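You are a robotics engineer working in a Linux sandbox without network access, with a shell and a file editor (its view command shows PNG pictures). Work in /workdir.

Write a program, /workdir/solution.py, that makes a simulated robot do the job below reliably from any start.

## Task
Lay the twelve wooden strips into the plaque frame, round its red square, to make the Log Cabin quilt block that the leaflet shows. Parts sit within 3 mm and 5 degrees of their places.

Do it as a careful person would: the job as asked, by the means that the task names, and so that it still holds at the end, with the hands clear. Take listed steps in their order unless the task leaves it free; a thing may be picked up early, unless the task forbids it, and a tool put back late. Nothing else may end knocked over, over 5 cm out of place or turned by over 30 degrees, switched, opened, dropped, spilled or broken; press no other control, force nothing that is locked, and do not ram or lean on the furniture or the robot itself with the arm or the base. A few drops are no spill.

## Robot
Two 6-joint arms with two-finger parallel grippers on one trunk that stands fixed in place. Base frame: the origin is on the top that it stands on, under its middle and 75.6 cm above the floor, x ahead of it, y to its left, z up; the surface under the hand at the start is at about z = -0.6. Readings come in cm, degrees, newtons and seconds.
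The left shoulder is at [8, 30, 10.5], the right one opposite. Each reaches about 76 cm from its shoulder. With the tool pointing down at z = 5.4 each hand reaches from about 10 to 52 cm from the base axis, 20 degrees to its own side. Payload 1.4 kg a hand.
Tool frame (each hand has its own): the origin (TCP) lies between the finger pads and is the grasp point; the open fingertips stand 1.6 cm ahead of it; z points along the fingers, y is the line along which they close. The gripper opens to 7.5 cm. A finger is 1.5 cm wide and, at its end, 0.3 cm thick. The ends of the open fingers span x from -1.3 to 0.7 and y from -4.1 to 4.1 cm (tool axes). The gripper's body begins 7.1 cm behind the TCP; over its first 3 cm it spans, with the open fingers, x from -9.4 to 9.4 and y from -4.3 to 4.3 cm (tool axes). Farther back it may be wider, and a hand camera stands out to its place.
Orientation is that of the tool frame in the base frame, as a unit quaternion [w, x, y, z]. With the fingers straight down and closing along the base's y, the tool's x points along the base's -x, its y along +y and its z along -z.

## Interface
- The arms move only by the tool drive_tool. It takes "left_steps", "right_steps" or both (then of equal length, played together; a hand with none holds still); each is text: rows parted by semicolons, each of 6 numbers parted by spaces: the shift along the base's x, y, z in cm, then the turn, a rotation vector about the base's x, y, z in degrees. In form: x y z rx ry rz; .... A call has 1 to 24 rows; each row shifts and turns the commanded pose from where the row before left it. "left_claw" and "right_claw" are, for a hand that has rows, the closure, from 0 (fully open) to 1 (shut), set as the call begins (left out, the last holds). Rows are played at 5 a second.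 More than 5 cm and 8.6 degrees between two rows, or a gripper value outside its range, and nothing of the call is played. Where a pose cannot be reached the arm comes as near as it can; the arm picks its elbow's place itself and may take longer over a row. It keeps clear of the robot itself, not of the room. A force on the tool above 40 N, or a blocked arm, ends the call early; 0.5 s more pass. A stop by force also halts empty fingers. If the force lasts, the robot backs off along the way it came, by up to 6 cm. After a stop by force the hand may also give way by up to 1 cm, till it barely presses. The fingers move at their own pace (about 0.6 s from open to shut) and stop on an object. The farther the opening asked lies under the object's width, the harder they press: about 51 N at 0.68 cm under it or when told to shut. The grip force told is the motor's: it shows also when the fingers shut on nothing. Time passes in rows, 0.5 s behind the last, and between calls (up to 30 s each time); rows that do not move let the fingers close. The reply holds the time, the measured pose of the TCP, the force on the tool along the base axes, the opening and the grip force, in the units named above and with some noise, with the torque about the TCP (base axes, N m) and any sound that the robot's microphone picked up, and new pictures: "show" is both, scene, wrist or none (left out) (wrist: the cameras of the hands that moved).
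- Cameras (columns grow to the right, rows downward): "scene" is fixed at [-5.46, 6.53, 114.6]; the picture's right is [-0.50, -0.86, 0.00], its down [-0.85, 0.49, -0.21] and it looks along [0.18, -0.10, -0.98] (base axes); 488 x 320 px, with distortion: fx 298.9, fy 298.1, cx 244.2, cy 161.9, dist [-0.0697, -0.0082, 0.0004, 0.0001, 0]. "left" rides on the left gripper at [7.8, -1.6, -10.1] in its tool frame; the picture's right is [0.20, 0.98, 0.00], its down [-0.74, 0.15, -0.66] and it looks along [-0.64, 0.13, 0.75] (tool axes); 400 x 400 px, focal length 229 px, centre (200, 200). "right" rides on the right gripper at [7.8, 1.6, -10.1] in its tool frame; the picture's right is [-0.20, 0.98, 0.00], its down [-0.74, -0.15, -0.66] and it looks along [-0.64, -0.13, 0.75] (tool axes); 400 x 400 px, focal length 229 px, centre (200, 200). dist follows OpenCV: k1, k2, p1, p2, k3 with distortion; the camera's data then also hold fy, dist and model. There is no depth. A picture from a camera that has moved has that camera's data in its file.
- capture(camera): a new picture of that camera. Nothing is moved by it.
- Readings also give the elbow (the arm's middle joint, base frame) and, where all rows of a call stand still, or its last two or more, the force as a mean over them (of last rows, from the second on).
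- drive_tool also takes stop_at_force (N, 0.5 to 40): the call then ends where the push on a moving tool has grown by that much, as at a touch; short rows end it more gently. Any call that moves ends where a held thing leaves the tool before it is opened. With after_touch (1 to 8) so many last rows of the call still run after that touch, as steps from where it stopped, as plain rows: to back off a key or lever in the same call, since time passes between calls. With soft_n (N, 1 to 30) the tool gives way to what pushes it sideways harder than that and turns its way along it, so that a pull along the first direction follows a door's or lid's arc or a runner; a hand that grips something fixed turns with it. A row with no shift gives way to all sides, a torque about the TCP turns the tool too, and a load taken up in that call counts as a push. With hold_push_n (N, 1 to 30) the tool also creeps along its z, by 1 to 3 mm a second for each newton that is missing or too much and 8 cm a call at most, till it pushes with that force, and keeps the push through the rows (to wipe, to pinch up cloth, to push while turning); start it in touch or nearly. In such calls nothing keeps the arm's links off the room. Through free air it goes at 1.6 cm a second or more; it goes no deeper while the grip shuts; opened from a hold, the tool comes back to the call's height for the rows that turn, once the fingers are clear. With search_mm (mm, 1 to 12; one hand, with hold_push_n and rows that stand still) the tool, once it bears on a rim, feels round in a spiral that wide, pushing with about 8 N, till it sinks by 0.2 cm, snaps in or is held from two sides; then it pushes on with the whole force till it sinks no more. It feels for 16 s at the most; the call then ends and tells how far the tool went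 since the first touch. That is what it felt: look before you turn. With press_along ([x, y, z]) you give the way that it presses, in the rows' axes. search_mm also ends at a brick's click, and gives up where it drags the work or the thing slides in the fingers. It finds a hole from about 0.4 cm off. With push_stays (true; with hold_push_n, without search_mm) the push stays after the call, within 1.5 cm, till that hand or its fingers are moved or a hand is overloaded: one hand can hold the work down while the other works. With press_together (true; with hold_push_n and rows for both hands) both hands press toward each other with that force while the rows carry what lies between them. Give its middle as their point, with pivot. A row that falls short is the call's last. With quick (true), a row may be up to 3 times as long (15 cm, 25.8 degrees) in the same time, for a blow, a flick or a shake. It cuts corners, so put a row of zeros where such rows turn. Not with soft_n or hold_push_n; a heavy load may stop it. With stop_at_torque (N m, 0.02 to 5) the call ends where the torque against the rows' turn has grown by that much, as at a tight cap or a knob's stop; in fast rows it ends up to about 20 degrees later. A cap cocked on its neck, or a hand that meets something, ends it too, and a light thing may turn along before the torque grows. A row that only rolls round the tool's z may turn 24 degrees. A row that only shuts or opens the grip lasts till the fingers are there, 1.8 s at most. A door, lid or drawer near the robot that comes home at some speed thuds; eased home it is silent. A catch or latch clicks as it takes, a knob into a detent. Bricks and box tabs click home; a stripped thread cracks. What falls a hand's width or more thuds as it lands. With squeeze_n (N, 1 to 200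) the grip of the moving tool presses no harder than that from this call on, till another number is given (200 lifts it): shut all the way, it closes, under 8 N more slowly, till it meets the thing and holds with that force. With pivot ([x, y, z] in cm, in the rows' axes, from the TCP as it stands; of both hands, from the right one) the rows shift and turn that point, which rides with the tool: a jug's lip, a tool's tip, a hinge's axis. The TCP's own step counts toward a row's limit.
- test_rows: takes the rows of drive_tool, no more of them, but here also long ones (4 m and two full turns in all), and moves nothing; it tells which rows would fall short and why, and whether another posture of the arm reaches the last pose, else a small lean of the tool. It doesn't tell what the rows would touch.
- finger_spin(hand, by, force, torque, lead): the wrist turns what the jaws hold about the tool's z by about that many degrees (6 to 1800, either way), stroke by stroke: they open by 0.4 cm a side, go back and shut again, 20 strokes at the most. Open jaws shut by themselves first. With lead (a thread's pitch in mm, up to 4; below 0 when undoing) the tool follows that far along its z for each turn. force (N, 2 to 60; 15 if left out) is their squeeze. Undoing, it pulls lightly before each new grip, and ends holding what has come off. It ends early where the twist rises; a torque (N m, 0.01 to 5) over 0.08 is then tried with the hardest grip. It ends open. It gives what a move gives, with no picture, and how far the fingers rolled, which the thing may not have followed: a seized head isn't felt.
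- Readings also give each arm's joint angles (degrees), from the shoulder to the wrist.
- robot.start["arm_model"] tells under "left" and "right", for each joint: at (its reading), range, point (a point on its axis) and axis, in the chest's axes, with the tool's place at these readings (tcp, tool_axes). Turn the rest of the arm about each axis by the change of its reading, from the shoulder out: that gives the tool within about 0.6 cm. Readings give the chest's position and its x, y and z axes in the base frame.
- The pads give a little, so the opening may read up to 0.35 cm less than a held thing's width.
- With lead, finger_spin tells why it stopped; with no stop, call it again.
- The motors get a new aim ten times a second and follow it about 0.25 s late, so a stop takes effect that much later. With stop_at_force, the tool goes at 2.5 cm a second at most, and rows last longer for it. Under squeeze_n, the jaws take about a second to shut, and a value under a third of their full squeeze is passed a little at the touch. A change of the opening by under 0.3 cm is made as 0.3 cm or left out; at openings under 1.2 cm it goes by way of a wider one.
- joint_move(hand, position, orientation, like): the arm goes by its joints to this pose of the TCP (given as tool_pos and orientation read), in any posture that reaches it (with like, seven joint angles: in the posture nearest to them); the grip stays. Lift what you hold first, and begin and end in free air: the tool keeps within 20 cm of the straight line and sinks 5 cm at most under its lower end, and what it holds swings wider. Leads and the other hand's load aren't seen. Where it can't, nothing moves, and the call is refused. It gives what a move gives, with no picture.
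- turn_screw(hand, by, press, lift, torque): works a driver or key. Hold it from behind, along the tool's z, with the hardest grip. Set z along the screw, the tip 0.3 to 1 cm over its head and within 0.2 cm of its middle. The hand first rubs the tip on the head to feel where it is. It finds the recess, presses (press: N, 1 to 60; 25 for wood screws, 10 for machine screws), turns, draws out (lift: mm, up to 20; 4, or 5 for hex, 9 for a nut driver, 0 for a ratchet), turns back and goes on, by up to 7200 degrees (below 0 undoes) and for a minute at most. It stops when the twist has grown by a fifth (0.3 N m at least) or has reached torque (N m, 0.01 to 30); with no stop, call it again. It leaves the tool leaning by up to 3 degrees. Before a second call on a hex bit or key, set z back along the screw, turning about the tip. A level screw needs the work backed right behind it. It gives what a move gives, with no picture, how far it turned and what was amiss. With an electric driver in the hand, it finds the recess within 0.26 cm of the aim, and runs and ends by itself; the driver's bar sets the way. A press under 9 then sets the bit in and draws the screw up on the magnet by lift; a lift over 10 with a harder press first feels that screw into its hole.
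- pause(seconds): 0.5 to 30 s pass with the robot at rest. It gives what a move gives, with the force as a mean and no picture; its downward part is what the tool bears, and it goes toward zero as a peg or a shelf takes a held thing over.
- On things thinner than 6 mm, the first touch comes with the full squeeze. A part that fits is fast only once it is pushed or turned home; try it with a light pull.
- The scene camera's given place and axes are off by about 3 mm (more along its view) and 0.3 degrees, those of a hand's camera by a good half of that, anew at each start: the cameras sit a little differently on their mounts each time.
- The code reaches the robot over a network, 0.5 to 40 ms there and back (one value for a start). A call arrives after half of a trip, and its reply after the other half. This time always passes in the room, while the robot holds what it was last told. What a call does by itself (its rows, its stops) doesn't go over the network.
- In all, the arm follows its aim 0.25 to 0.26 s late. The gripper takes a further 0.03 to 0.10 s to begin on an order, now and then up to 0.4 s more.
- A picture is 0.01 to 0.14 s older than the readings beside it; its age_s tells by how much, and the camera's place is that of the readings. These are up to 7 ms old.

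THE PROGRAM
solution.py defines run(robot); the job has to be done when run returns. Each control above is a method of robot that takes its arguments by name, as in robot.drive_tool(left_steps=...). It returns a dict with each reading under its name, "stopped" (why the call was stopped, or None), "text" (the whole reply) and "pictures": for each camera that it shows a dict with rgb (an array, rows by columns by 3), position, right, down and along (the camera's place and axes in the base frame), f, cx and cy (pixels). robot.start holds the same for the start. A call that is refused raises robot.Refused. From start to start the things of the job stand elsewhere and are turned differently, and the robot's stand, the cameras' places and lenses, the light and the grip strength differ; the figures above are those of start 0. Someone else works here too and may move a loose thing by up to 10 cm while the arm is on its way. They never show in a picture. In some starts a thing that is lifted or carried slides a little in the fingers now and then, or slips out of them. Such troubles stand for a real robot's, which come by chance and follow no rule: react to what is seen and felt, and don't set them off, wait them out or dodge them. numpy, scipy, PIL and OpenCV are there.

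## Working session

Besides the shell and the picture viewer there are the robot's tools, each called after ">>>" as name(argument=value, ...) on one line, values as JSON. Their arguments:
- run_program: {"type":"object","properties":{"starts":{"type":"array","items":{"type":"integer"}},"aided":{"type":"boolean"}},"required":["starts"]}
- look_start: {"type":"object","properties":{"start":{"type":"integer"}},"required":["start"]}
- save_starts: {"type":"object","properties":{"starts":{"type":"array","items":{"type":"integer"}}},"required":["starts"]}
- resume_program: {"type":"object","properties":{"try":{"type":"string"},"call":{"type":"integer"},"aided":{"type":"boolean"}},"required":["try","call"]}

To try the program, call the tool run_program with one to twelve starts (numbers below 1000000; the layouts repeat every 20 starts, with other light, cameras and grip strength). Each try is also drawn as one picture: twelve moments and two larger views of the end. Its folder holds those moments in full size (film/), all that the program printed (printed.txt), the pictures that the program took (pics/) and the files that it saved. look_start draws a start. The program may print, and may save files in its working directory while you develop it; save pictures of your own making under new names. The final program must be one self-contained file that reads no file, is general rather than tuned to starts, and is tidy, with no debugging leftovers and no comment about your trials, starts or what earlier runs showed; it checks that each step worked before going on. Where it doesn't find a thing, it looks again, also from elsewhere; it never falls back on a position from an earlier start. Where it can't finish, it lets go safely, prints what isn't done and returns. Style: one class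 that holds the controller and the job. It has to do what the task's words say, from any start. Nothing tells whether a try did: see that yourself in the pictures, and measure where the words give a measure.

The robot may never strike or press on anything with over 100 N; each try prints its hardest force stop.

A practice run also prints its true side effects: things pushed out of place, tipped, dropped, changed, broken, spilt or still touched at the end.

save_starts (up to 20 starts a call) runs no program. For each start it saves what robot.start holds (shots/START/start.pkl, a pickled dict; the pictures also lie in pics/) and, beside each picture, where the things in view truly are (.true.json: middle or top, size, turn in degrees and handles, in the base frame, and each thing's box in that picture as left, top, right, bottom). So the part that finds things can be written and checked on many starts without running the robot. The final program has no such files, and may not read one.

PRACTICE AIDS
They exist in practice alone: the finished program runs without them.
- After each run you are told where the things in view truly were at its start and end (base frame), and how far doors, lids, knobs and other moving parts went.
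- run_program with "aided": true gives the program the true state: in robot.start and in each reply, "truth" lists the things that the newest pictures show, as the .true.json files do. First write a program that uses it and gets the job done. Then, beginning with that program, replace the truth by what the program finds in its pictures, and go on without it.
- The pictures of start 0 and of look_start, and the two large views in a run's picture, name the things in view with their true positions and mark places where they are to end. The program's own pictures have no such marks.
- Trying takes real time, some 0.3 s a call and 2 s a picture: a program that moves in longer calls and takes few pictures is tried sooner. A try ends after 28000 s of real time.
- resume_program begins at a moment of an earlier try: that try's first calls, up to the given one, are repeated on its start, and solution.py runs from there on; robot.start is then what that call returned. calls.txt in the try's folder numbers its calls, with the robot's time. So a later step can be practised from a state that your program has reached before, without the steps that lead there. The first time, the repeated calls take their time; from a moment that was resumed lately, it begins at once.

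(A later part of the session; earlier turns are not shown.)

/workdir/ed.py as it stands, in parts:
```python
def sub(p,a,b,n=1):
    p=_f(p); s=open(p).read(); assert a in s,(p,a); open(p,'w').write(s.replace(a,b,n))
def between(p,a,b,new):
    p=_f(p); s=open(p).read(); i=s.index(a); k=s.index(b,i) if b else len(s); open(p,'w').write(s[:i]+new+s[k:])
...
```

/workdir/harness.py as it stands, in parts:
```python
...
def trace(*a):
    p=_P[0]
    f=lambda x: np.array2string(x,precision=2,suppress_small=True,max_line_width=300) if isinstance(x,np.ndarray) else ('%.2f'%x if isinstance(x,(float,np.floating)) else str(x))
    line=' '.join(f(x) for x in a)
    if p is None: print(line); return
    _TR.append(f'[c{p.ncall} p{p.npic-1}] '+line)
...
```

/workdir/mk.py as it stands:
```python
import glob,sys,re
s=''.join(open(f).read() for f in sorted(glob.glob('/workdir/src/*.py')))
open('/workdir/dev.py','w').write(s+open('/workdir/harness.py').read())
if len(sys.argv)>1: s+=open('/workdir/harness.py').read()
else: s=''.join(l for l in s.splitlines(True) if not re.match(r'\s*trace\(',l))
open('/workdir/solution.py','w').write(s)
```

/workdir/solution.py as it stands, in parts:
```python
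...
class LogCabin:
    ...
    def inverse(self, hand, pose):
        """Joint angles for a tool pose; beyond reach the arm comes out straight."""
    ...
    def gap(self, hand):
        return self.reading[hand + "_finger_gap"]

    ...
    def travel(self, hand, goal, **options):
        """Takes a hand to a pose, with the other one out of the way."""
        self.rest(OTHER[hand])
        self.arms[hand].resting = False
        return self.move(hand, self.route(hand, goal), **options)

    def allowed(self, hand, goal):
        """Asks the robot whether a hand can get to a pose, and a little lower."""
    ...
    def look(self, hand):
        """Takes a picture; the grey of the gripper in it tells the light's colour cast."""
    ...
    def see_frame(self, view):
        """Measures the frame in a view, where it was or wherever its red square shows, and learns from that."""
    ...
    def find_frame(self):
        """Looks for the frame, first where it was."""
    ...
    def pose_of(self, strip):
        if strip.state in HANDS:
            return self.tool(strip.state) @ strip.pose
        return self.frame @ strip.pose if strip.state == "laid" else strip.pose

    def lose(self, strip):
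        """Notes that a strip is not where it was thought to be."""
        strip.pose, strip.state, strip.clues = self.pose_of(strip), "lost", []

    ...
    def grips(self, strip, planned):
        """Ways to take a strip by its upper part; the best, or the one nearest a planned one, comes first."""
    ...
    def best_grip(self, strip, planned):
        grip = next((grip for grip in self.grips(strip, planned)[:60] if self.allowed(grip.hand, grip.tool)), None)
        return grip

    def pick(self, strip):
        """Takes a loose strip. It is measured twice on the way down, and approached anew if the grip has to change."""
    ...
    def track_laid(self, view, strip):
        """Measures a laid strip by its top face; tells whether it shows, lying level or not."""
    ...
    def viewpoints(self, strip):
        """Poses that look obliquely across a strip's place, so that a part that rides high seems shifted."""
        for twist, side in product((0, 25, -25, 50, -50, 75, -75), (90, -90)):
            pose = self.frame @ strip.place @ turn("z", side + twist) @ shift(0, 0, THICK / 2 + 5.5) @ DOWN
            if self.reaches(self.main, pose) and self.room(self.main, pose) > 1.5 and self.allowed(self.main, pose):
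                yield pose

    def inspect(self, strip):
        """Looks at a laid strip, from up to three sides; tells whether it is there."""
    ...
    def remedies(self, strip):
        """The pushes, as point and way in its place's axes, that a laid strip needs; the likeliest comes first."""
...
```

```bash
cd /workdir && sed -n 900,1392p solution.py
```

```text
        if spot is not None:
            checked.append(spot)
            for roll in (55, 0, -55):
                if strip.state == "lost":
                    self.scan([strip], self.nearer_hand(spot), spot, roll)

    def search(self, strip):
        """Looks for a strip round where it was, then everywhere, twice."""
        sights, checked = self.sights(), []
        if strip.pose is not None:
            last = strip.pose[:2, 3]
            sights.sort(key=lambda sight: norm(sight[1] - last) > 20)
            sights[:0] = [(self.nearer_hand(last), last + step, 0) for step in ((2, 5), (2, -5), (-8, 0), (9, 0))]
        for (twist, least), (hand, point, roll) in product(((0, SURE), (30, LIKELY)), sights):
            self.scan([strip], hand, point, roll + twist, least)
            self.follow_up(strip, checked)
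            if strip.state == "loose":
                return True
        return False

    def track(self, view, strip, again=False):
        """Measures a loose strip from close by; again, it keeps its height and lean if they still fit."""
        boxes = self.boxes(but=strip)
        narrow = spread([0.3, 0.3, 0.05, 1, 0.5, 2], strip.pose)
        wide = spread([0.5, 0.5, 0.3, 8, 1 + 8 / strip.cells, 4], strip.pose)
        fit = self.fit_strip(view, strip, strip.pose, narrow, boxes) if again else None
        if fit is None or fit.merit < 0.62:
            fit = self.fit_strip(view, strip, strip.pose, wide, boxes)
            if fit.merit < 0.8:
                others = [other for other in self.sightings(view, [strip]) if other.strip is strip]
                fit = max([fit] + [other for other in others if other.merit > 0.7], key=lambda other: other.merit)
            fit = self.levelled(view, fit, boxes)
        pose = min((fit.pose @ twin for twin in strip.twins), key=lambda twin: distance(twin, strip.pose))
        if fit.merit < 0.5:
            self.lose(strip)
            return False
        strip.pose = pose
        return True

    def track_neighbours(self, view, strip):
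        for other in self.strips_in("loose"):
            if other is not strip and box_distance(strip.pose[:3, 3], other.pose, other.half) < 5:
                doubt = spread([0.5, 0.5, 0.3, 3, 2, 2], other.pose)
                fit = self.fit_strip(view, other, other.pose, doubt, self.boxes(but=other))
                if fit.merit > 0.6:
                    other.pose = fit.pose

    def track_held(self, view, strip, sizes=(0.15, 1, 4)):
        """Measures how a strip sits between the fingers; it has slid only if that fits clearly better."""
        best = None
        for size in sizes:
            doubt = spread([0.25 * size, 0.02, 0.12 * size, 0.3, 1.5 * size, 0.15], view.tool)
            fit = self.fit_strip(view, strip, view.tool @ strip.pose, doubt)
            if best is None or fit.merit > best.merit + 0.15:
                best = fit
            if best.merit > 0.7:
                break
        if best.merit > 0.3:
            strip.pose = inv(view.tool) @ best.pose
        return best.merit > 0.3

    # ------------------------------------------- picking up and setting down

    def grips(self, strip, planned):
        """Ways to take a strip by its upper part; the best, or the one nearest a planned one, comes first."""
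        margin = 3 if planned else 6
        pose = max((strip.pose @ twin for twin in strip.twins), key=lambda twin: max(twin[2, 1], twin[2, 2]))
        half = strip.half
        if pose[2, 1] > pose[2, 2]:
            pose, half = pose @ turn("x", -90), half[[0, 2, 1]]
        boxes = [box for box in self.boxes(but=strip) if box_distance(pose[:3, 3], *box) < half[0] + 6]
        bite = BITE + 0.15 * (strip.colour == "cream")  # a pale strip blooms, so it seems higher than it is
        grips = []
        for quarter, pitch, lean, part in product(range(4), PITCHES, (0, 12, -12), (0, 0.5, -0.5)):
            reach, width = half[quarter % 2] - WIDTH / 2, 2 * half[1 - quarter % 2]
            if width > 5 or (part and reach < 1):
                continue
            depth = bite - 0.3 * abs(np.sin(np.radians(pitch)))
            tool = (pose @ turn("z", 90 * quarter) @ shift(part * reach - max(0, reach - 5.5), 0, half[2] - depth)
                    @ turn("x", lean) @ turn("y", -pitch) @ shift(z=TIP) @ DOWN)
            hands = [hand for hand in HANDS
                     if self.reaches(hand, tool, margin) and self.reaches(hand, raised(tool, 2), margin)]
            if not hands:
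                continue
            fingers = apply(tool, np.vstack(self.fingers(FINGER, width)))
            free = min([2.0] + [box_distance(fingers, *box).min() for box in boxes])
            far_side = apply(tool, CORNERS * (9.4, 4.3, 0) - (0, 0, 7.1)) @ (1, 0, -0.5)
            cost = (abs(pitch) / 10 + abs(lean) / 3 + 3 * abs(part) + 3 * (width > WIDTH) + 10 * max(0, 0.9 - free)
                    + 1.5 * (pitch < 10 and far_side.max() > 40))
            for hand in hands:
                room = min(self.room(hand, raised(tool, height), width) for height in (0, 3))
                relay = hand != self.main or abs(pitch) > 20
                change = min(2 * distance(planned.tool, tool), 4) + 5 * (hand != planned.hand) if planned else 0
                opening = width + 2 * np.clip(min(free, room) - 0.4, 0.4, 1.0)
                grips.append(SimpleNamespace(
                    hand=hand, tool=tool, width=width, opening=opening,
                    wide=np.clip(width + 2 * room - 3, opening, FULL_GAP),
                    cost=cost + 4 * max(0, 1.5 - room) + 2.5 * relay + change))
        return sorted(grips, key=lambda grip: grip.cost)

    def vantage(self, strip, grip):
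        """A pose over a grip from which the whole strip shows between the open fingers."""
        back = max(0, apply(inv(grip.tool) @ strip.pose, CORNERS * strip.half)[:, 0].max() - 4)
        aside = 3 * np.sign(self.arms[grip.hand].mount[1, 3]) * (grip.wide == FULL_GAP)
        poses = [raised(grip.tool, 5) @ shift(back * x, aside * y) for x, y in ((1, 1), (1, 0), (0.5, 0), (0, 0))]
        return next((pose for pose in poses if self.reaches(grip.hand, self.eased(grip.hand, pose), 2)
                     and self.room(grip.hand, pose, grip.wide) > 1.5), poses[-1])

    def best_grip(self, strip, planned):
        grip = next((grip for grip in self.grips(strip, planned)[:60] if self.allowed(grip.hand, grip.tool)), None)
        return grip

    def pick(self, strip):
        """Takes a loose strip. It is measured twice on the way down, and approached anew if the grip has to change."""
        grip, stage = None, 0
        for _ in range(12):
            planned, grip = grip, self.best_grip(strip, grip)
            if grip is None:
                break
            if planned is None or grip.hand != planned.hand or distance(planned.tool, grip.tool) > (4.0, 1.3)[stage]:
                stage = 0
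                self.travel(grip.hand, self.vantage(strip, grip), gap=grip.wide)
            elif stage == 0:
                stage = 1
                self.move(grip.hand, [raised(grip.tool, 2.2)], pace=0.7, gap=grip.wide)
            else:
                self.close_on(strip, grip)
                return
            view = self.look(grip.hand)
            if not self.track(view, strip, again=stage == 1):
                return
            self.track_neighbours(view, strip)
            self.map_ground(view)
        for hand in HANDS:
            self.rest(hand)
            self.arms[hand].refused.clear()
        self.lose(strip)

    def close_on(self, strip, grip):
        """Grips and lifts a strip; one that slides down in the fingers is put back."""
        hand, strip.origin = grip.hand, strip.pose
        self.move(hand, [raised(grip.tool, 1.4)], pace=0.45, gap=grip.opening)
        if self.settle(hand, grip.tool, 0.15):
            self.set_gap(hand, 0)
            if -0.45 < self.gap(hand) - grip.width < 0.5:
                held = inv(self.tool(hand)) @ strip.pose
                across = held[:3, abs(held[1, :3]).argmax()]
                squared = np.degrees(np.cross(across * np.sign(across[1]), (0, 1, 0)))
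                strip.state, strip.pose, strip.clues = hand, stepped(held, np.r_[0, -held[1, 3], 0, squared]), []
            else:
                self.set_gap(hand, grip.opening)
        if strip.state != hand:
            self.arms[hand].refused.append(grip.tool)
        self.move(hand, [raised(self.tool(hand), 3)], pace=1.0)
        if strip.state == hand and self.still_held(strip):
            depth = strip.pose[2, 3]
            self.track_held(self.look(hand), strip, (1, 4))
            if strip.pose[2, 3] > depth + 0.35:
                self.put(strip, strip.origin)

    def still_held(self, strip):
        """Tells whether a strip is still between the fingers, and notes it as lost if not."""
        if self.gap(strip.state) < 1.0:
            self.lose(strip)
        return strip.state in HANDS

    def spots(self, strip):
        """Poses on bare, level ground with room round them for a strip; the best comes first."""
        cells = np.insert(GRID, 2, self.belief[2] + 1.4, axis=2)
        clear = np.min([box_distance(cells, *box) for box in self.boxes(but=strip)], axis=0) > 0.6
        clear &= self.ground.max(axis=2) > 0.3
        spots = []
        for kind, height in enumerate((0.0, BOARD)):
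            bare = np.pad((clear & (self.ground.argmax(axis=2) == kind))[1:-1, 1:-1], 1)
            room = cv2.distanceTransform(bare.astype(np.uint8), cv2.DIST_L2, 5)
            middles = GRID[room > 1.9]
            if not len(middles):
                continue
            far = norm(middles - self.arms[self.main].base, axis=1)
            way = norm(middles - self.tool(strip.state)[:2, 3], axis=1) + norm(middles - self.frame[:2, 3], axis=1)
            for angle in range(0, 360, 15):
                line = np.outer(np.linspace(-1, 1, 7) * (strip.half[0] - WIDTH / 2), turn("z", angle)[:2, 0])
                least = sample(room, (middles[:, None] + line - GRID[0, 0])[..., ::-1]).min(axis=1)
                costs = 0.03 * way + 0.15 * np.maximum(0, far - 38) - np.minimum(least, 4.0)
                spots += [(cost, *middle, self.belief[2] + height, angle)
                          for cost, middle in zip(costs[least > 1.9], middles[least > 1.9])]
        return (shift(x, y, z) @ turn("z", angle) for _, x, y, z, angle in sorted(spots))

    def drop_off(self, strip):
        """Where to let go of a held strip so that it lies flat for the main hand, or else where it came from."""
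        hand = strip.state
        held = min((strip.pose @ twin for twin in strip.twins), key=lambda twin: min(twin[2, 1], twin[2, 2]))
        # A strip that was taken on its side is let go well past its tipping point.
        rolls = (40, 140) if held[2, 1] < held[2, 2] else (0,)
        for spot, roll in ((spot, roll) for spot in self.spots(strip) for roll in rolls):
            pose = spot @ turn("x", roll)
            tool = raised(pose, abs(pose[2, :3]) @ strip.half) @ inv(held)
            if not (self.reaches(hand, tool) and self.reaches(hand, raised(tool, 4)) and self.room(hand, tool) > 2):
                continue
            retakes = [spot @ turn("z", twist) @ shift(z=THICK - BITE) @ turn("y", -pitch) @ shift(z=TIP) @ DOWN
                       for twist, pitch in product((0, 180), (0, 10, 20))]
            handy = any(self.reaches(self.main, raised(retake, 5), 10) and self.room(self.main, retake) > 3
                        for retake in retakes)
            if handy and self.allowed(hand, tool):
                return tool @ strip.pose
        return min((strip.origin @ twin for twin in strip.twins),
                   key=lambda twin: abs(self.inverse(hand, twin @ inv(strip.pose))[3:]).sum())

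    def set_down(self, strip):
        """Puts a held strip on a bare place, to be taken afresh by the main hand."""
        hand = strip.state
        for _ in range(4):
            lying = self.drop_off(strip)
            goal = lying @ inv(strip.pose)
            arrived = self.travel(hand, raised(goal, 3.5))
            if not self.still_held(strip):
                return
            self.track_held(self.look(hand), strip)
            if arrived and self.reaches(hand, lying @ inv(strip.pose), 1):
                self.put(strip, lying)
            if strip.state != hand:
                return
            self.arms[hand].refused.append(goal)
            self.find_frame()

    def put(self, strip, lying):
        """Lowers a held strip to a pose and lets go of it, unless the arm is stopped well above that."""
        hand = strip.state
        self.move(hand, [lying @ inv(strip.pose)], pace=0.8)
        if self.still_held(strip) and self.pose_of(strip)[2, 3] < lying[2, 3] + 1.5:
            strip.state, strip.pose = "loose", self.pose_of(strip)
            self.let_go(hand)

    def let_go(self, hand):
        """Eases the squeeze, so that the pads don't flick the strip, then opens and draws back."""
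        self.set_gap(hand, 0, squeeze_n=3)
        self.set_gap(hand, self.gap(hand) + 1.1)
        self.settle(hand, self.tool(hand) @ shift(z=-2.8), 0.6, squeeze_n=200)

    # --------------------------------------------------------------- laying

    def seat(self, strip, along, out, lift, dip=0.0, cant=0.0):
        """The tool pose that holds a strip so far along, out from and over its place.

        With dip its far end is lower; with cant its outer side is.
        """
        heel = shift(0, -WIDTH / 2, -THICK / 2)
        return (self.frame @ strip.place @ shift(along, out, lift) @ turn("y", dip)
                @ heel @ turn("x", -cant) @ inv(heel) @ inv(strip.pose))

    def offset(self, strip):
        """The step from a strip's place to the strip, in the place's axes."""
        off = inv(self.frame @ strip.place) @ self.pose_of(strip)
        return step_between(np.eye(4), max((off @ twin for twin in strip.twins), key=np.trace))

    def bite(self, strip):
        """How far the fingertips reach below the top of a held strip."""
        tips = np.vstack(self.fingers(FINGER, self.gap(strip.state)))
        return THICK / 2 - apply(inv(strip.pose), tips)[:, 2].min()

    def watch(self, strip):
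        """Measures the frame and the held strip in one picture."""
        if not self.still_held(strip):
            return False
        view = self.look(self.main)
        return self.track_held(view, strip) and self.see_frame(view) is not None

    def hover(self, strip):
        """Brings a held strip over its place; tells whether it is held well enough to be laid."""
        for _ in range(4):
            held, choices = strip.pose, []
            for twin in strip.twins:
                strip.pose = held @ twin
                tool = self.seat(strip, 0, 0, 1)
                eased = self.eased(self.main, tool)
                if tool[2, 2] < -0.88 and self.reaches(self.main, eased, 2) and distance(tool, eased) < 0.9:
                    strain = abs(self.joints_for(self.main, tool)[5]) + 200 * distance(tool, eased)
                    choices.append((strain + 60 * max(0, 1.5 - self.room(self.main, tool)), strip.pose))
            strip.pose = min(choices, key=lambda choice: choice[0], default=(0, held))[1]
            if not choices:
                return False
            goal = self.seat(strip, 0, 1, 3)
            arrived = self.travel(self.main, goal)
            if not self.watch(strip):
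                if strip.state == "lost" or not self.find_frame() or not self.still_held(strip):
                    return False
            elif arrived and distance(goal, self.seat(strip, 0, 1, 3)) < 1.3:
                return self.bite(strip) < DEEPEST_BITE
        return False

    def lay(self, strip):
        """Slides a hovering strip sideways against the block and lets it down there.

        The fingers hold only its upper part, so they pass over its neighbours, and the
        slide closes the block's joints on that side.
        """
        # An end that meets the rim keeps off it. Where both do, one is dipped and slid up to the rim.
        boxed_in = len(strip.rim_ends) == 2
        along = -0.5 if boxed_in else -0.2 * sum(strip.rim_ends)
        tight = (WIDTH - PITCH) * strip.ring
        lift = max(self.bite(strip), RIM - FLOOR if strip.ring == 3 else 0) + 0.3
        if not self.settle(self.main, self.seat(strip, along, 0.8, lift), 0.12):
            return False
        for _ in range(4):
            slid = self.move(self.main, [self.seat(strip, along, tight - 0.1, lift)], pace=0.25)
            if not slid or not self.watch(strip):
                return False
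            off = self.offset(strip)
            if norm(off[:2] - (along, 0)) > 1.2 or abs(off[2] - lift) > 0.5 or self.bite(strip) > DEEPEST_BITE + 0.1:
                return False
            if off[1] + abs(np.radians(off[5])) * strip.half[0] < tight + 0.12 and abs(off[0] - along) < 0.15:
                break
        # Next to the rim, the strip is canted so that its outer edge is inside before it is let go.
        out, cant = (off[1], 7) if strip.ring == 3 else (off[1] + 0.15, 0)
        lift = self.bite(strip) + 0.05
        if boxed_in:
            self.settle(self.main, self.seat(strip, along, out, lift, dip=2.5), 0.15)
            self.move(self.main, [self.seat(strip, 0.35, out, lift, dip=2.5)], pace=0.2)
            along = self.offset(strip)[0] + 0.05
        self.move(self.main, [self.seat(strip, along, out, lift, cant=cant)], pace=0.2)
        for _ in range(2):
            excess = self.tool(self.main)[2, 3] - self.seat(strip, along, out, lift, cant=cant)[2, 3]
            if excess > 0.1:
                self.move(self.main, [raised(self.tool(self.main), -excess)], pace=0.2)
        if not self.still_held(strip):
            return False
        strip.state, strip.pose = "laid", strip.place
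        self.let_go(self.main)
        return True

    def track_laid(self, view, strip):
        """Measures a laid strip by its top face; tells whether it shows, lying level or not."""
        boxes, off = self.boxes(but=strip), self.offset(strip)
        upper = strip.edges[(strip.edges[..., 2] > 0).all(axis=1)]
        face = SimpleNamespace(**{**vars(strip), "edges": upper, "contrast": 0.0})
        level = self.frame @ strip.place @ shift(*off[:2]) @ turn("z", off[5])
        fit = self.fit_strip(view, face, level, spread([0.3, 0.3, 0.03, 0.2, 0.15, 1 + 6 / strip.cells], level), boxes)
        if fit.merit < 0.65:
            doubt = spread([0.5, 0.5, 0.3, 10, 14 / strip.cells, 2 + 8 / strip.cells], level)
            guesses = [level @ shift(0, 0.2, 0.3), self.frame @ strip.place @ shift(0, 0, 0.5) @ turn("x", 90)]
            others = [self.fit_strip(view, strip, guess, doubt, boxes) for guess in guesses]
            free = max(others, key=lambda other: other.merit)
            fit = free if free.merit > fit.merit + 0.15 else fit
        if fit.merit > 0.25:
            strip.pose = inv(self.frame) @ fit.pose
        return fit.merit > 0.25

    def viewpoints(self, strip):
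        """Poses that look obliquely across a strip's place, so that a part that rides high seems shifted."""
        for twist, side in product((0, 25, -25, 50, -50, 75, -75), (90, -90)):
            pose = self.frame @ strip.place @ turn("z", side + twist) @ shift(0, 0, THICK / 2 + 5.5) @ DOWN
            if self.reaches(self.main, pose) and self.room(self.main, pose) > 1.5 and self.allowed(self.main, pose):
                yield pose

    def inspect(self, strip):
        """Looks at a laid strip, from up to three sides; tells whether it is there."""
        for pose in islice(self.viewpoints(strip), 3):
            self.travel(self.main, pose, gap=0)
            view = self.look(self.main)
            if self.see_frame(view) is None:
                self.find_frame()
            elif self.track_laid(view, strip):
                return True
        self.lose(strip)
        return False

    def remedies(self, strip):
        """The pushes, as point and way in its place's axes, that a laid strip needs; the likeliest comes first."""
        off = self.offset(strip)
        swing, slant = np.radians(off[[5, 4]]) * strip.half[0]
        high = apply(strip.pose, CORNERS * strip.half)[:, 2].max() > TOP + 0.35
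        ends = np.array([-1, 1])
        astray = abs(off[1] + 0.07 + ends * swing)
        along = np.clip(swing / 0.3, -1, 1) * (strip.half[0] - 1) * 0.6
        pushes = []
        if high or astray.max() > 0.29:
            pushes.append(((along, WIDTH / 2 + (WIDTH - PITCH) * strip.ring - 0.1), (0, -1)))
            end = ends[(astray - ends * slant).argmax()]
            if end in strip.rim_ends:
                pushes.insert(int(astray.min() > 0.29), ((end * (strip.half[0] - 0.2), 0), (-end, 0)))
        if abs(off[0]) > 0.3 and (len(pushes) < 2 or np.sign(off[0]) != end):
            end = np.sign(off[0])
            pushes.insert(int(astray.max() > abs(off[0])), ((end * strip.half[0], off[1]), (-end, 0)))
        return [(np.array([*point, 0]), np.array([*way, 0])) for point, way in pushes]

    def nudge(self, strip, point, way):
        """Pushes a laid strip with the back of the shut fingers till they are at a point."""
        place = self.frame @ strip.place
        corners = apply(inv(strip.place) @ strip.pose, CORNERS * strip.half)
        run_up = max(0.3, ((point - corners) @ way).max()) + 0.6
        tips = point - 0.35 * way + (0, 0, RIM + 0.3 - FLOOR - THICK / 2)
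        poses = [place @ shift(*tips) @ turn("z", heading(way) + twist) @ turn("y", -pitch) @ shift(z=TIP) @ DOWN
                 for pitch in (0, 15) for twist in (90, -90)]
        poses = [pose for pose in poses if self.reaches(self.main, pose, 3) and self.room(self.main, pose, 0) > 0.5]
        entry = apply(place, tips - run_up * way)
        if not poses or any(box_distance(entry, *box) < 0 for box in self.boxes(but=strip)):
            return
        goal = poses[0]
        start = shift(*-run_up * place[:3, :3] @ way) @ goal
        if self.travel(self.main, raised(start, 2.5), gap=0) and self.settle(self.main, start, 0.15):
            for _ in range(2):
                self.move(self.main, [goal], pace=0.25)
        self.move(self.main, [start, raised(start, 2.5)], pace=1.0)

    def near_place(self, strip, aside=2.0, above=1.2, degrees=30):
        off = self.offset(strip)
        return norm(off[:2]) < aside and off[2] < above and abs(off[3:]).max() < degrees

    def tidy(self, strip):
        """Checks a laid strip and pushes it home if need be; one that is beyond that becomes loose again."""
        for attempt in range(5):
            if not self.inspect(strip):
                return
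            if not (self.near_place(strip) if attempt < 4 else self.near_place(strip, 0.7, 0.25, 10)):
                strip.state, strip.pose = "loose", self.pose_of(strip)
                return
            pushes = self.remedies(strip)
            if not pushes or attempt == 4:
                break
            self.nudge(strip, *pushes[attempt % len(pushes)])
        strip.checked = True

    # -------------------------------------------------------------- the job

    def deliver(self, strip):
        """Lays a held strip or puts it aside. After trouble on the frame, the block is checked anew."""
        trouble = self.over_frame(strip.origin)
        if strip.state == self.main and not trouble:
            trouble = self.hover(strip) and not self.lay(strip)
        if strip.state in HANDS and self.still_held(strip):
            self.set_down(strip)
        if trouble and strip.state == "loose":
            for outer in self.strips_in("laid")[-4:]:
                outer.checked = False

    def advance(self, strip):
        """Takes the next step with a strip, whatever state it is in; tells whether to go on."""
        self.choose_main()
        if strip.state == "lost":
            if not self.search(strip):
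                return False
            if self.near_place(strip):
                strip.state, strip.pose = "laid", inv(self.frame) @ strip.pose
        elif strip.state == "loose":
            self.pick(strip)
        elif strip.state == "laid":
            self.tidy(strip)
        elif self.still_held(strip):
            self.deliver(strip)
        strip.steps += 1
        return strip.steps < 40

    def survey(self):
        """Looks over the table on both sides of the frame, for the strips and for bare places."""
        for hand, point, roll in self.sights():
            if abs(point[1] - self.belief[1]) < 46:
                self.scan(self.strips, hand, point, roll)
        for strip in self.strips:
            self.follow_up(strip, [])

    def assemble(self):
        """Lays the strips in the leaflet's order; returns those that are not in their places."""
        if not self.calibrate():
            print("The frame was not found.")
            return self.strips
        self.survey()
        while unchecked := [strip for strip in self.strips if not strip.checked]:
            if not self.advance(unchecked[0]):
                return unchecked
        # A last look at the whole block.
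        return [strip for strip in self.strips if not self.inspect(strip) or self.remedies(strip)]

    def clear_hands(self):
        for strip in self.strips_in(*HANDS):
            self.set_down(strip)
        for hand in HANDS:
            self.rest(hand)

    def work(self):
        try:
            undone = self.assemble()
        except self.robot.Refused as refusal:
            print("The robot refused a move:", refusal)
            undone = [strip for strip in self.strips if strip.state != "laid"]
        self.clear_hands()
        if undone:
            print("Not done:", ", ".join(strip.name for strip in undone))
        else:
            print("All twelve strips are in their places.")


def run(robot):
    LogCabin(robot).work()
```

```bash
cd /workdir && cat > last.py <<'E'
import sys,glob,cv2,numpy as np
out=[]
for r in sys.argv[2:]:
    ps=sorted(glob.glob(f'runs/{r}/pics/*.png'))[-12:]
    ims=[cv2.resize(cv2.imread(p),(320,320)) for p in ps]
    for im,p in zip(ims,ps): cv2.putText(im,p.split('/')[-1],(2,12),0,.45,(0,0,255),1)
    out+= [np.hstack(ims[i:i+4]) for i in (0,4,8)]
cv2.imwrite(sys.argv[1],np.vstack(out))
E
python3 last.py v/l515.png 022_start515; python3 last.py v/l523.png 022_start523; tail -45 runs/022_start515/calls.txt | tr '\n' ';'; ls runs/022_start515
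```

```text
495 614.6 s drive_tool;496 615.7 s drive_tool;497 616.8 s drive_tool;498 618.1 s drive_tool;499 619.6 s drive_tool;500 619.6 s test_rows;501 624.0 s drive_tool;502 624.0 s capture;503 624.0 s test_rows;504 627.9 s drive_tool;505 627.9 s capture;506 628.0 s test_rows;507 631.9 s drive_tool;508 631.9 s capture;509 632.0 s test_rows;510 635.5 s drive_tool;511 635.5 s capture;512 635.6 s test_rows;513 639.1 s drive_tool;514 639.1 s capture;515 639.2 s test_rows;516 642.7 s drive_tool;517 642.7 s capture;518 642.8 s test_rows;519 646.3 s drive_tool;520 646.3 s capture;521 646.4 s test_rows;522 649.9 s drive_tool;523 649.9 s capture;524 649.9 s test_rows;525 653.4 s drive_tool;526 653.4 s capture;527 653.5 s test_rows;528 657.0 s drive_tool;529 657.0 s capture;530 657.1 s test_rows;531 661.2 s drive_tool;532 661.2 s capture;533 661.3 s test_rows;534 664.8 s drive_tool;535 664.8 s capture;536 664.9 s test_rows;537 669.0 s drive_tool;538 669.0 s capture;539 672.1 s drive_tool;calls.txt
film
film.png
pics
printed.txt
solution.py
```

View /workdir/v/l515.png

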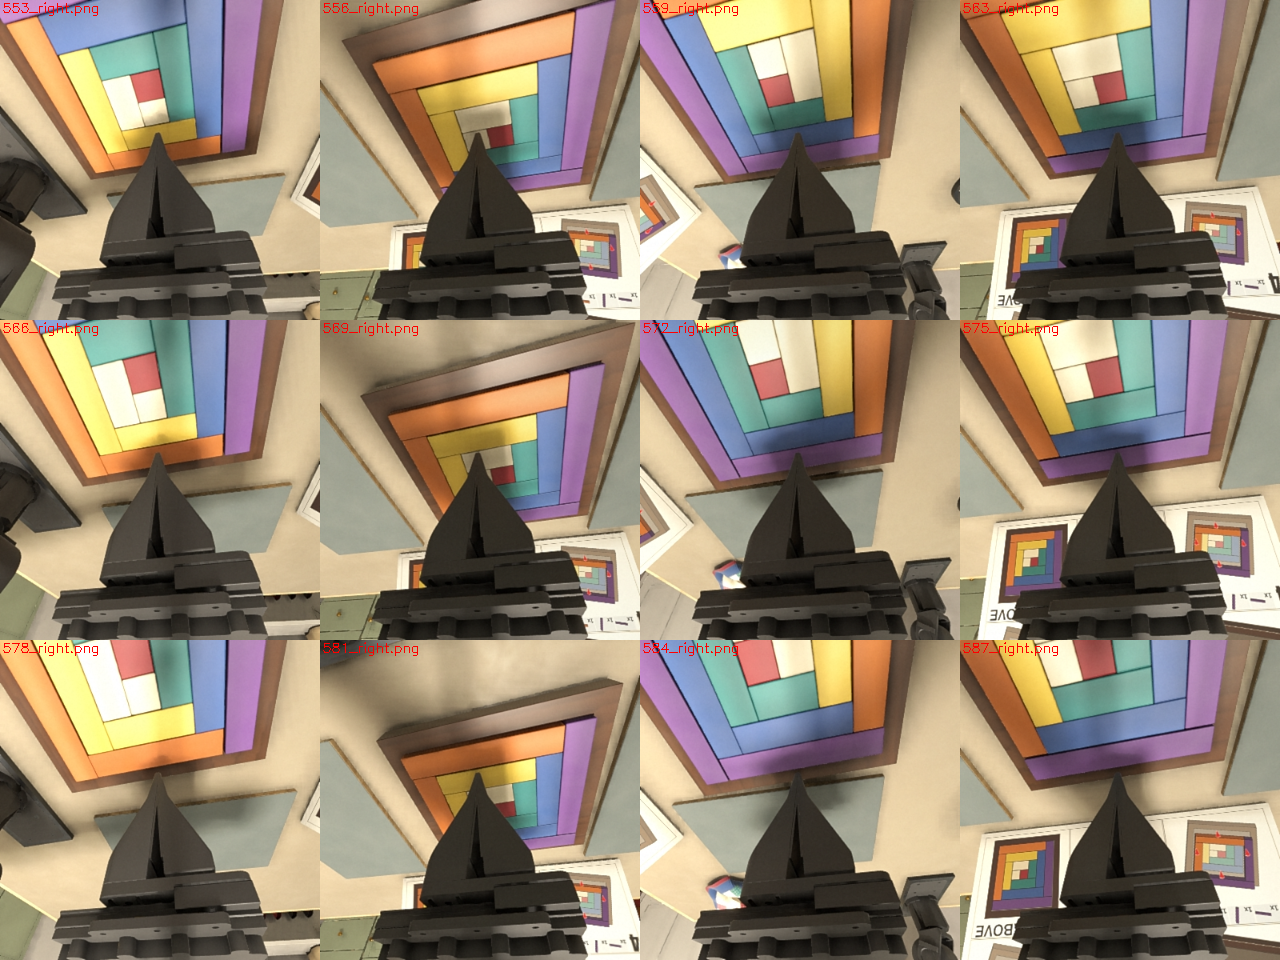

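View /workdir/v/l523.png

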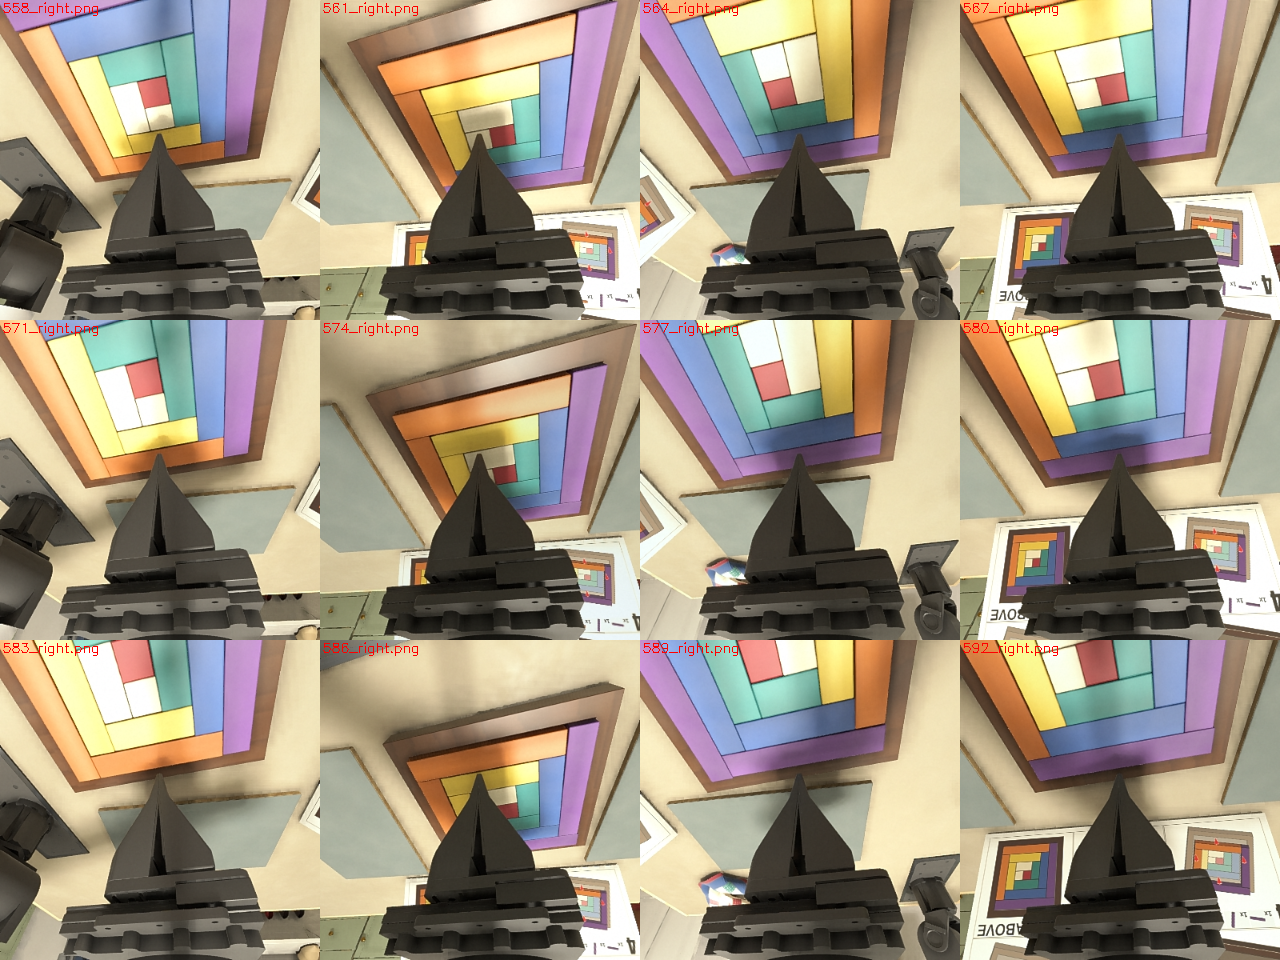

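```bash
cd /workdir && cat ed.py; ls src; grep -n "def inspect\|def still_held\|def best_grip\|def assemble\|def tidy" src/*.py
```

```text
def sub(p,a,b,n=1):
    p=_f(p); s=open(p).read(); assert a in s,(p,a); open(p,'w').write(s.replace(a,b,n))
def between(p,a,b,new):
    p=_f(p); s=open(p).read(); i=s.index(a); k=s.index(b,i) if b else len(s); open(p,'w').write(s[:i]+new+s[k:])
def _f(p):
    import glob; return glob.glob(f'/workdir/src/{p}*.py')[0]
00_head.py
05_init.py
10_arm.py
20_see.py
30_frame.py
40_strips.py
50_carry.py
60_lay.py
90_job.py
src/50_carry.py:48:    def best_grip(self, strip, planned):
src/50_carry.py:103:    def still_held(self, strip):
src/60_lay.py:121:    def inspect(self, strip):
src/60_lay.py:176:    def tidy(self, strip):
src/90_job.py:41:    def assemble(self):
```

```bash
cd /workdir && cat > /tmp/e.py <<'E'
import sys; sys.path.insert(0,'/workdir')
from ed import *
between('60','    def inspect(self, strip):','    def remedies(self','''    def inspections(self, strip):
        """Measures a laid strip from up to three sides in turn; tells each time whether it shows."""
        for pose in islice(self.viewpoints(strip), 3):
            self.travel(self.main, pose, gap=0)
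            view = self.look(self.main)
            if self.see_frame(view) is None:
                self.find_frame()
            else:
                yield self.track_laid(view, strip)

    def sits_right(self, strip):
        """Tells whether a strip is in its place; two more looks can outvote a first one that doubts it."""
        votes = (shows and not self.remedies(strip) for shows in self.inspections(strip))
        return next(votes, False) or sum(votes) == 2

''')
sub('60','''            if not self.inspect(strip):
                return
''','''            if not any(self.inspections(strip)):
                self.lose(strip)
                return
''')
sub('90','if not self.inspect(strip) or self.remedies(strip)]','if not self.sits_right(strip)]')
sub('50','''        grip = next((grip for grip in self.grips(strip, planned)[:60] if self.allowed(grip.hand, grip.tool)), None)
        return grip
''','''        return next((grip for grip in self.grips(strip, planned)[:60] if self.allowed(grip.hand, grip.tool)), None)
''')
sub('50','''            if strip.pose[2, 3] > depth + 0.35:
''','''            if strip.pose[2, 3] > depth + 0.35:
                print(f"The {strip.name} strip has slid down in the fingers; putting it back.")
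''')
sub('50','''        if self.gap(strip.state) < 1.0:
''','''        if self.gap(strip.state) < 1.0:
            print(f"The {strip.name} strip has slipped out of the fingers; looking for it.")
''')
sub('60','''                strip.state, strip.pose = "loose", self.pose_of(strip)
                return
            pushes''','''                print(f"The {strip.name} strip lies badly; taking it out again.")
                strip.state, strip.pose = "loose", self.pose_of(strip)
                return
            pushes''')
E
python3 /tmp/e.py && python3 mk.py && python3 -m py_compile solution.py && grep -n '.\{121,\}' solution.py; grep -n "inspect" solution.py harness.py; diff solution_022.py solution.py
```

```text
solution.py:1254:    def inspect(self, strip):
solution.py:1311:            if not self.inspect(strip):
solution.py:1370:        return [strip for strip in self.strips if not self.inspect(strip) or self.remedies(strip)]Traceback (most recent call last):
  File "/tmp/e.py", line 26, in <module>
    sub('50','''        grip = next((grip for grip in self.grips(strip, planned)[:60] if self.allowed(grip.hand, grip.tool)), None)
    ~~~^^^^^^^^^^^^^^^^^^^^^^^^^^^^^^^^^^^^^^^^^^^^^^^^^^^^^^^^^^^^^^^^^^^^^^^^^^^^^^^^^^^^^^^^^^^^^^^^^^^^^^^^^^^^^^^^^^^^^^^^^^^^
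            return grip
            ^^^^^^^^^^^
    ''','''        return next((grip for grip in self.grips(strip, planned)[:60] if self.allowed(grip.hand, grip.tool)), None)
    ^^^^^^^^^^^^^^^^^^^^^^^^^^^^^^^^^^^^^^^^^^^^^^^^^^^^^^^^^^^^^^^^^^^^^^^^^^^^^^^^^^^^^^^^^^^^^^^^^^^^^^^^^^^^^^^^^^^^^^^^^^
    ''')
    ^^^^
  File "/workdir/ed.py", line 2, in sub
    p=_f(p); s=open(p).read(); assert a in s,(p,a); open(p,'w').write(s.replace(a,b,n))
                                      ^^^^^^
AssertionError: ('/workdir/src/50_carry.py', '        grip = next((grip for grip in self.grips(strip, planned)[:60] if self.allowed(grip.hand, grip.tool)), None)\n        return grip\n')
```

```bash
cd /workdir && cat mk.py; sed -n 46,112p src/50_carry.py; sed -n '/def tidy/,$p' src/60_lay.py
```

```text
import glob,sys,re
s=''.join(open(f).read() for f in sorted(glob.glob('/workdir/src/*.py')))
open('/workdir/dev.py','w').write(s+open('/workdir/harness.py').read())
if len(sys.argv)>1: s+=open('/workdir/harness.py').read()
else: s=''.join(l for l in s.splitlines(True) if not re.match(r'\s*trace\(',l))
open('/workdir/solution.py','w').write(s)
                     and self.room(grip.hand, pose, grip.wide) > 1.5), poses[-1])

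    def best_grip(self, strip, planned):
        grip = next((grip for grip in self.grips(strip, planned)[:60] if self.allowed(grip.hand, grip.tool)), None)
        trace("grip", strip.name, grip and grip.hand, grip and np.r_[grip.cost, grip.opening, grip.wide], grip and self.inverse(grip.hand, grip.tool))
        return grip

    def pick(self, strip):
        """Takes a loose strip. It is measured twice on the way down, and approached anew if the grip has to change."""
        grip, stage = None, 0
        for _ in range(12):
            planned, grip = grip, self.best_grip(strip, grip)
            if grip is None:
                break
            if planned is None or grip.hand != planned.hand or distance(planned.tool, grip.tool) > (4.0, 1.3)[stage]:
                stage = 0
                self.travel(grip.hand, self.vantage(strip, grip), gap=grip.wide)
            elif stage == 0:
                stage = 1
                self.move(grip.hand, [raised(grip.tool, 2.2)], pace=0.7, gap=grip.wide)
            else:
                self.close_on(strip, grip)
                return
            view = self.look(grip.hand)
            if not self.track(view, strip, again=stage == 1):
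                return
            self.track_neighbours(view, strip)
            self.map_ground(view)
        for hand in HANDS:
            self.rest(hand)
            self.arms[hand].refused.clear()
        self.lose(strip)

    def close_on(self, strip, grip):
        """Grips and lifts a strip; one that slides down in the fingers is put back."""
        hand, strip.origin = grip.hand, strip.pose
        self.move(hand, [raised(grip.tool, 1.4)], pace=0.45, gap=grip.opening)
        if self.settle(hand, grip.tool, 0.15):
            self.set_gap(hand, 0)
            trace("closed", strip.name, self.gap(hand), step_between(grip.tool, self.tool(hand)), self.reading[hand + "_wrist_force"])
            if -0.45 < self.gap(hand) - grip.width < 0.5:
                held = inv(self.tool(hand)) @ strip.pose
                across = held[:3, abs(held[1, :3]).argmax()]
                squared = np.degrees(np.cross(across * np.sign(across[1]), (0, 1, 0)))
                strip.state, strip.pose, strip.clues = hand, stepped(held, np.r_[0, -held[1, 3], 0, squared]), []
            else:
                self.set_gap(hand, grip.opening)
        if strip.state != hand:
            self.arms[hand].refused.append(grip.tool)
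        self.move(hand, [raised(self.tool(hand), 3)], pace=1.0)
        if strip.state == hand and self.still_held(strip):
            depth = strip.pose[2, 3]
            self.track_held(self.look(hand), strip, (1, 4))
            if strip.pose[2, 3] > depth + 0.35:
                trace("put back", strip.name)
                self.put(strip, strip.origin)

    def still_held(self, strip):
        """Tells whether a strip is still between the fingers, and notes it as lost if not."""
        if self.gap(strip.state) < 1.0:
            self.lose(strip)
        return strip.state in HANDS

    def spots(self, strip):
        """Poses on bare, level ground with room round them for a strip; the best comes first."""
        cells = np.insert(GRID, 2, self.belief[2] + 1.4, axis=2)
        clear = np.min([box_distance(cells, *box) for box in self.boxes(but=strip)], axis=0) > 0.6
    def tidy(self, strip):
        """Checks a laid strip and pushes it home if need be; one that is beyond that becomes loose again."""
        for attempt in range(5):
            if not any(self.inspections(strip)):
                self.lose(strip)
                return
            if not (self.near_place(strip) if attempt < 4 else self.near_place(strip, 0.7, 0.25, 10)):
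                strip.state, strip.pose = "loose", self.pose_of(strip)
                return
            pushes = self.remedies(strip)
            if not pushes or attempt == 4:
                break
            self.nudge(strip, *pushes[attempt % len(pushes)])
        strip.checked = True
```

```bash
cd /workdir && cat > /tmp/e.py <<'E'
import sys; sys.path.insert(0,'/workdir')
from ed import *
between('50','        grip = next((grip for grip in self.grips(strip, planned)','    def pick(','''        return next((grip for grip in self.grips(strip, planned)[:60] if self.allowed(grip.hand, grip.tool)), None)

''')
sub('50','''            planned, grip = grip, self.best_grip(strip, grip)
''','''            planned, grip = grip, self.best_grip(strip, grip)
            trace("grip", strip.name, grip and grip.hand, grip and np.r_[grip.cost, grip.opening, grip.wide], grip and self.inverse(grip.hand, grip.tool))
''')
sub('50','''            if strip.pose[2, 3] > depth + 0.35:
''','''            if strip.pose[2, 3] > depth + 0.35:
                print(f"The {strip.name} strip has slid down in the fingers; putting it back.")
''')
sub('50','''        if self.gap(strip.state) < 1.0:
''','''        if self.gap(strip.state) < 1.0:
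            print(f"The {strip.name} strip has slipped out of the fingers; looking for it.")
''')
sub('60','''                strip.state, strip.pose = "loose", self.pose_of(strip)
                return
            pushes''','''                print(f"The {strip.name} strip lies badly; taking it out again.")
                strip.state, strip.pose = "loose", self.pose_of(strip)
                return
            pushes''')
E
python3 /tmp/e.py && python3 mk.py && python3 -m py_compile solution.py && grep -n '.\{121,\}' solution.py; grep -n "inspect" solution.py harness.py; diff solution_022.py solution.py
```

```text
solution.py:1255:    def inspections(self, strip):
solution.py:1267:        votes = (shows and not self.remedies(strip) for shows in self.inspections(strip))
solution.py:1315:            if not any(self.inspections(strip)):
1009,1010c1009
<         grip = next((grip for grip in self.grips(strip, planned)[:60] if self.allowed(grip.hand, grip.tool)), None)
<         return grip
---
>         return next((grip for grip in self.grips(strip, planned)[:60] if self.allowed(grip.hand, grip.tool)), None)
1057a1057
>                 print(f"The {strip.name} strip has slid down in the fingers; putting it back.")
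1062a1063
>             print(f"The {strip.name} strip has slipped out of the fingers; looking for it.")
1254,1255c1255,1256
<     def inspect(self, strip):
<         """Looks at a laid strip, from up to three sides; tells whether it is there."""
---
>     def inspections(self, strip):
>         """Measures a laid strip from up to three sides in turn; tells each time whether it shows."""
1261,1264c1262,1268
<             elif self.track_laid(view, strip):
<                 return True
<         self.lose(strip)
<         return False
---
>             else:
>                 yield self.track_laid(view, strip)
> 
>     def sits_right(self, strip):
>         """Tells whether a strip is in its place; two more looks can outvote a first one that doubts it."""
>         votes = (shows and not self.remedies(strip) for shows in self.inspections(strip))
>         return next(votes, False) or sum(votes) == 2
1311c1315,1316
<             if not self.inspect(strip):
---
>             if not any(self.inspections(strip)):
>                 self.lose(strip)
1313a1319
>                 print(f"The {strip.name} strip lies badly; taking it out again.")
1370c1376
<         return [strip for strip in self.strips if not self.inspect(strip) or self.remedies(strip)]
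---
>         return [strip for strip in self.strips if not self.sits_right(strip)]
```

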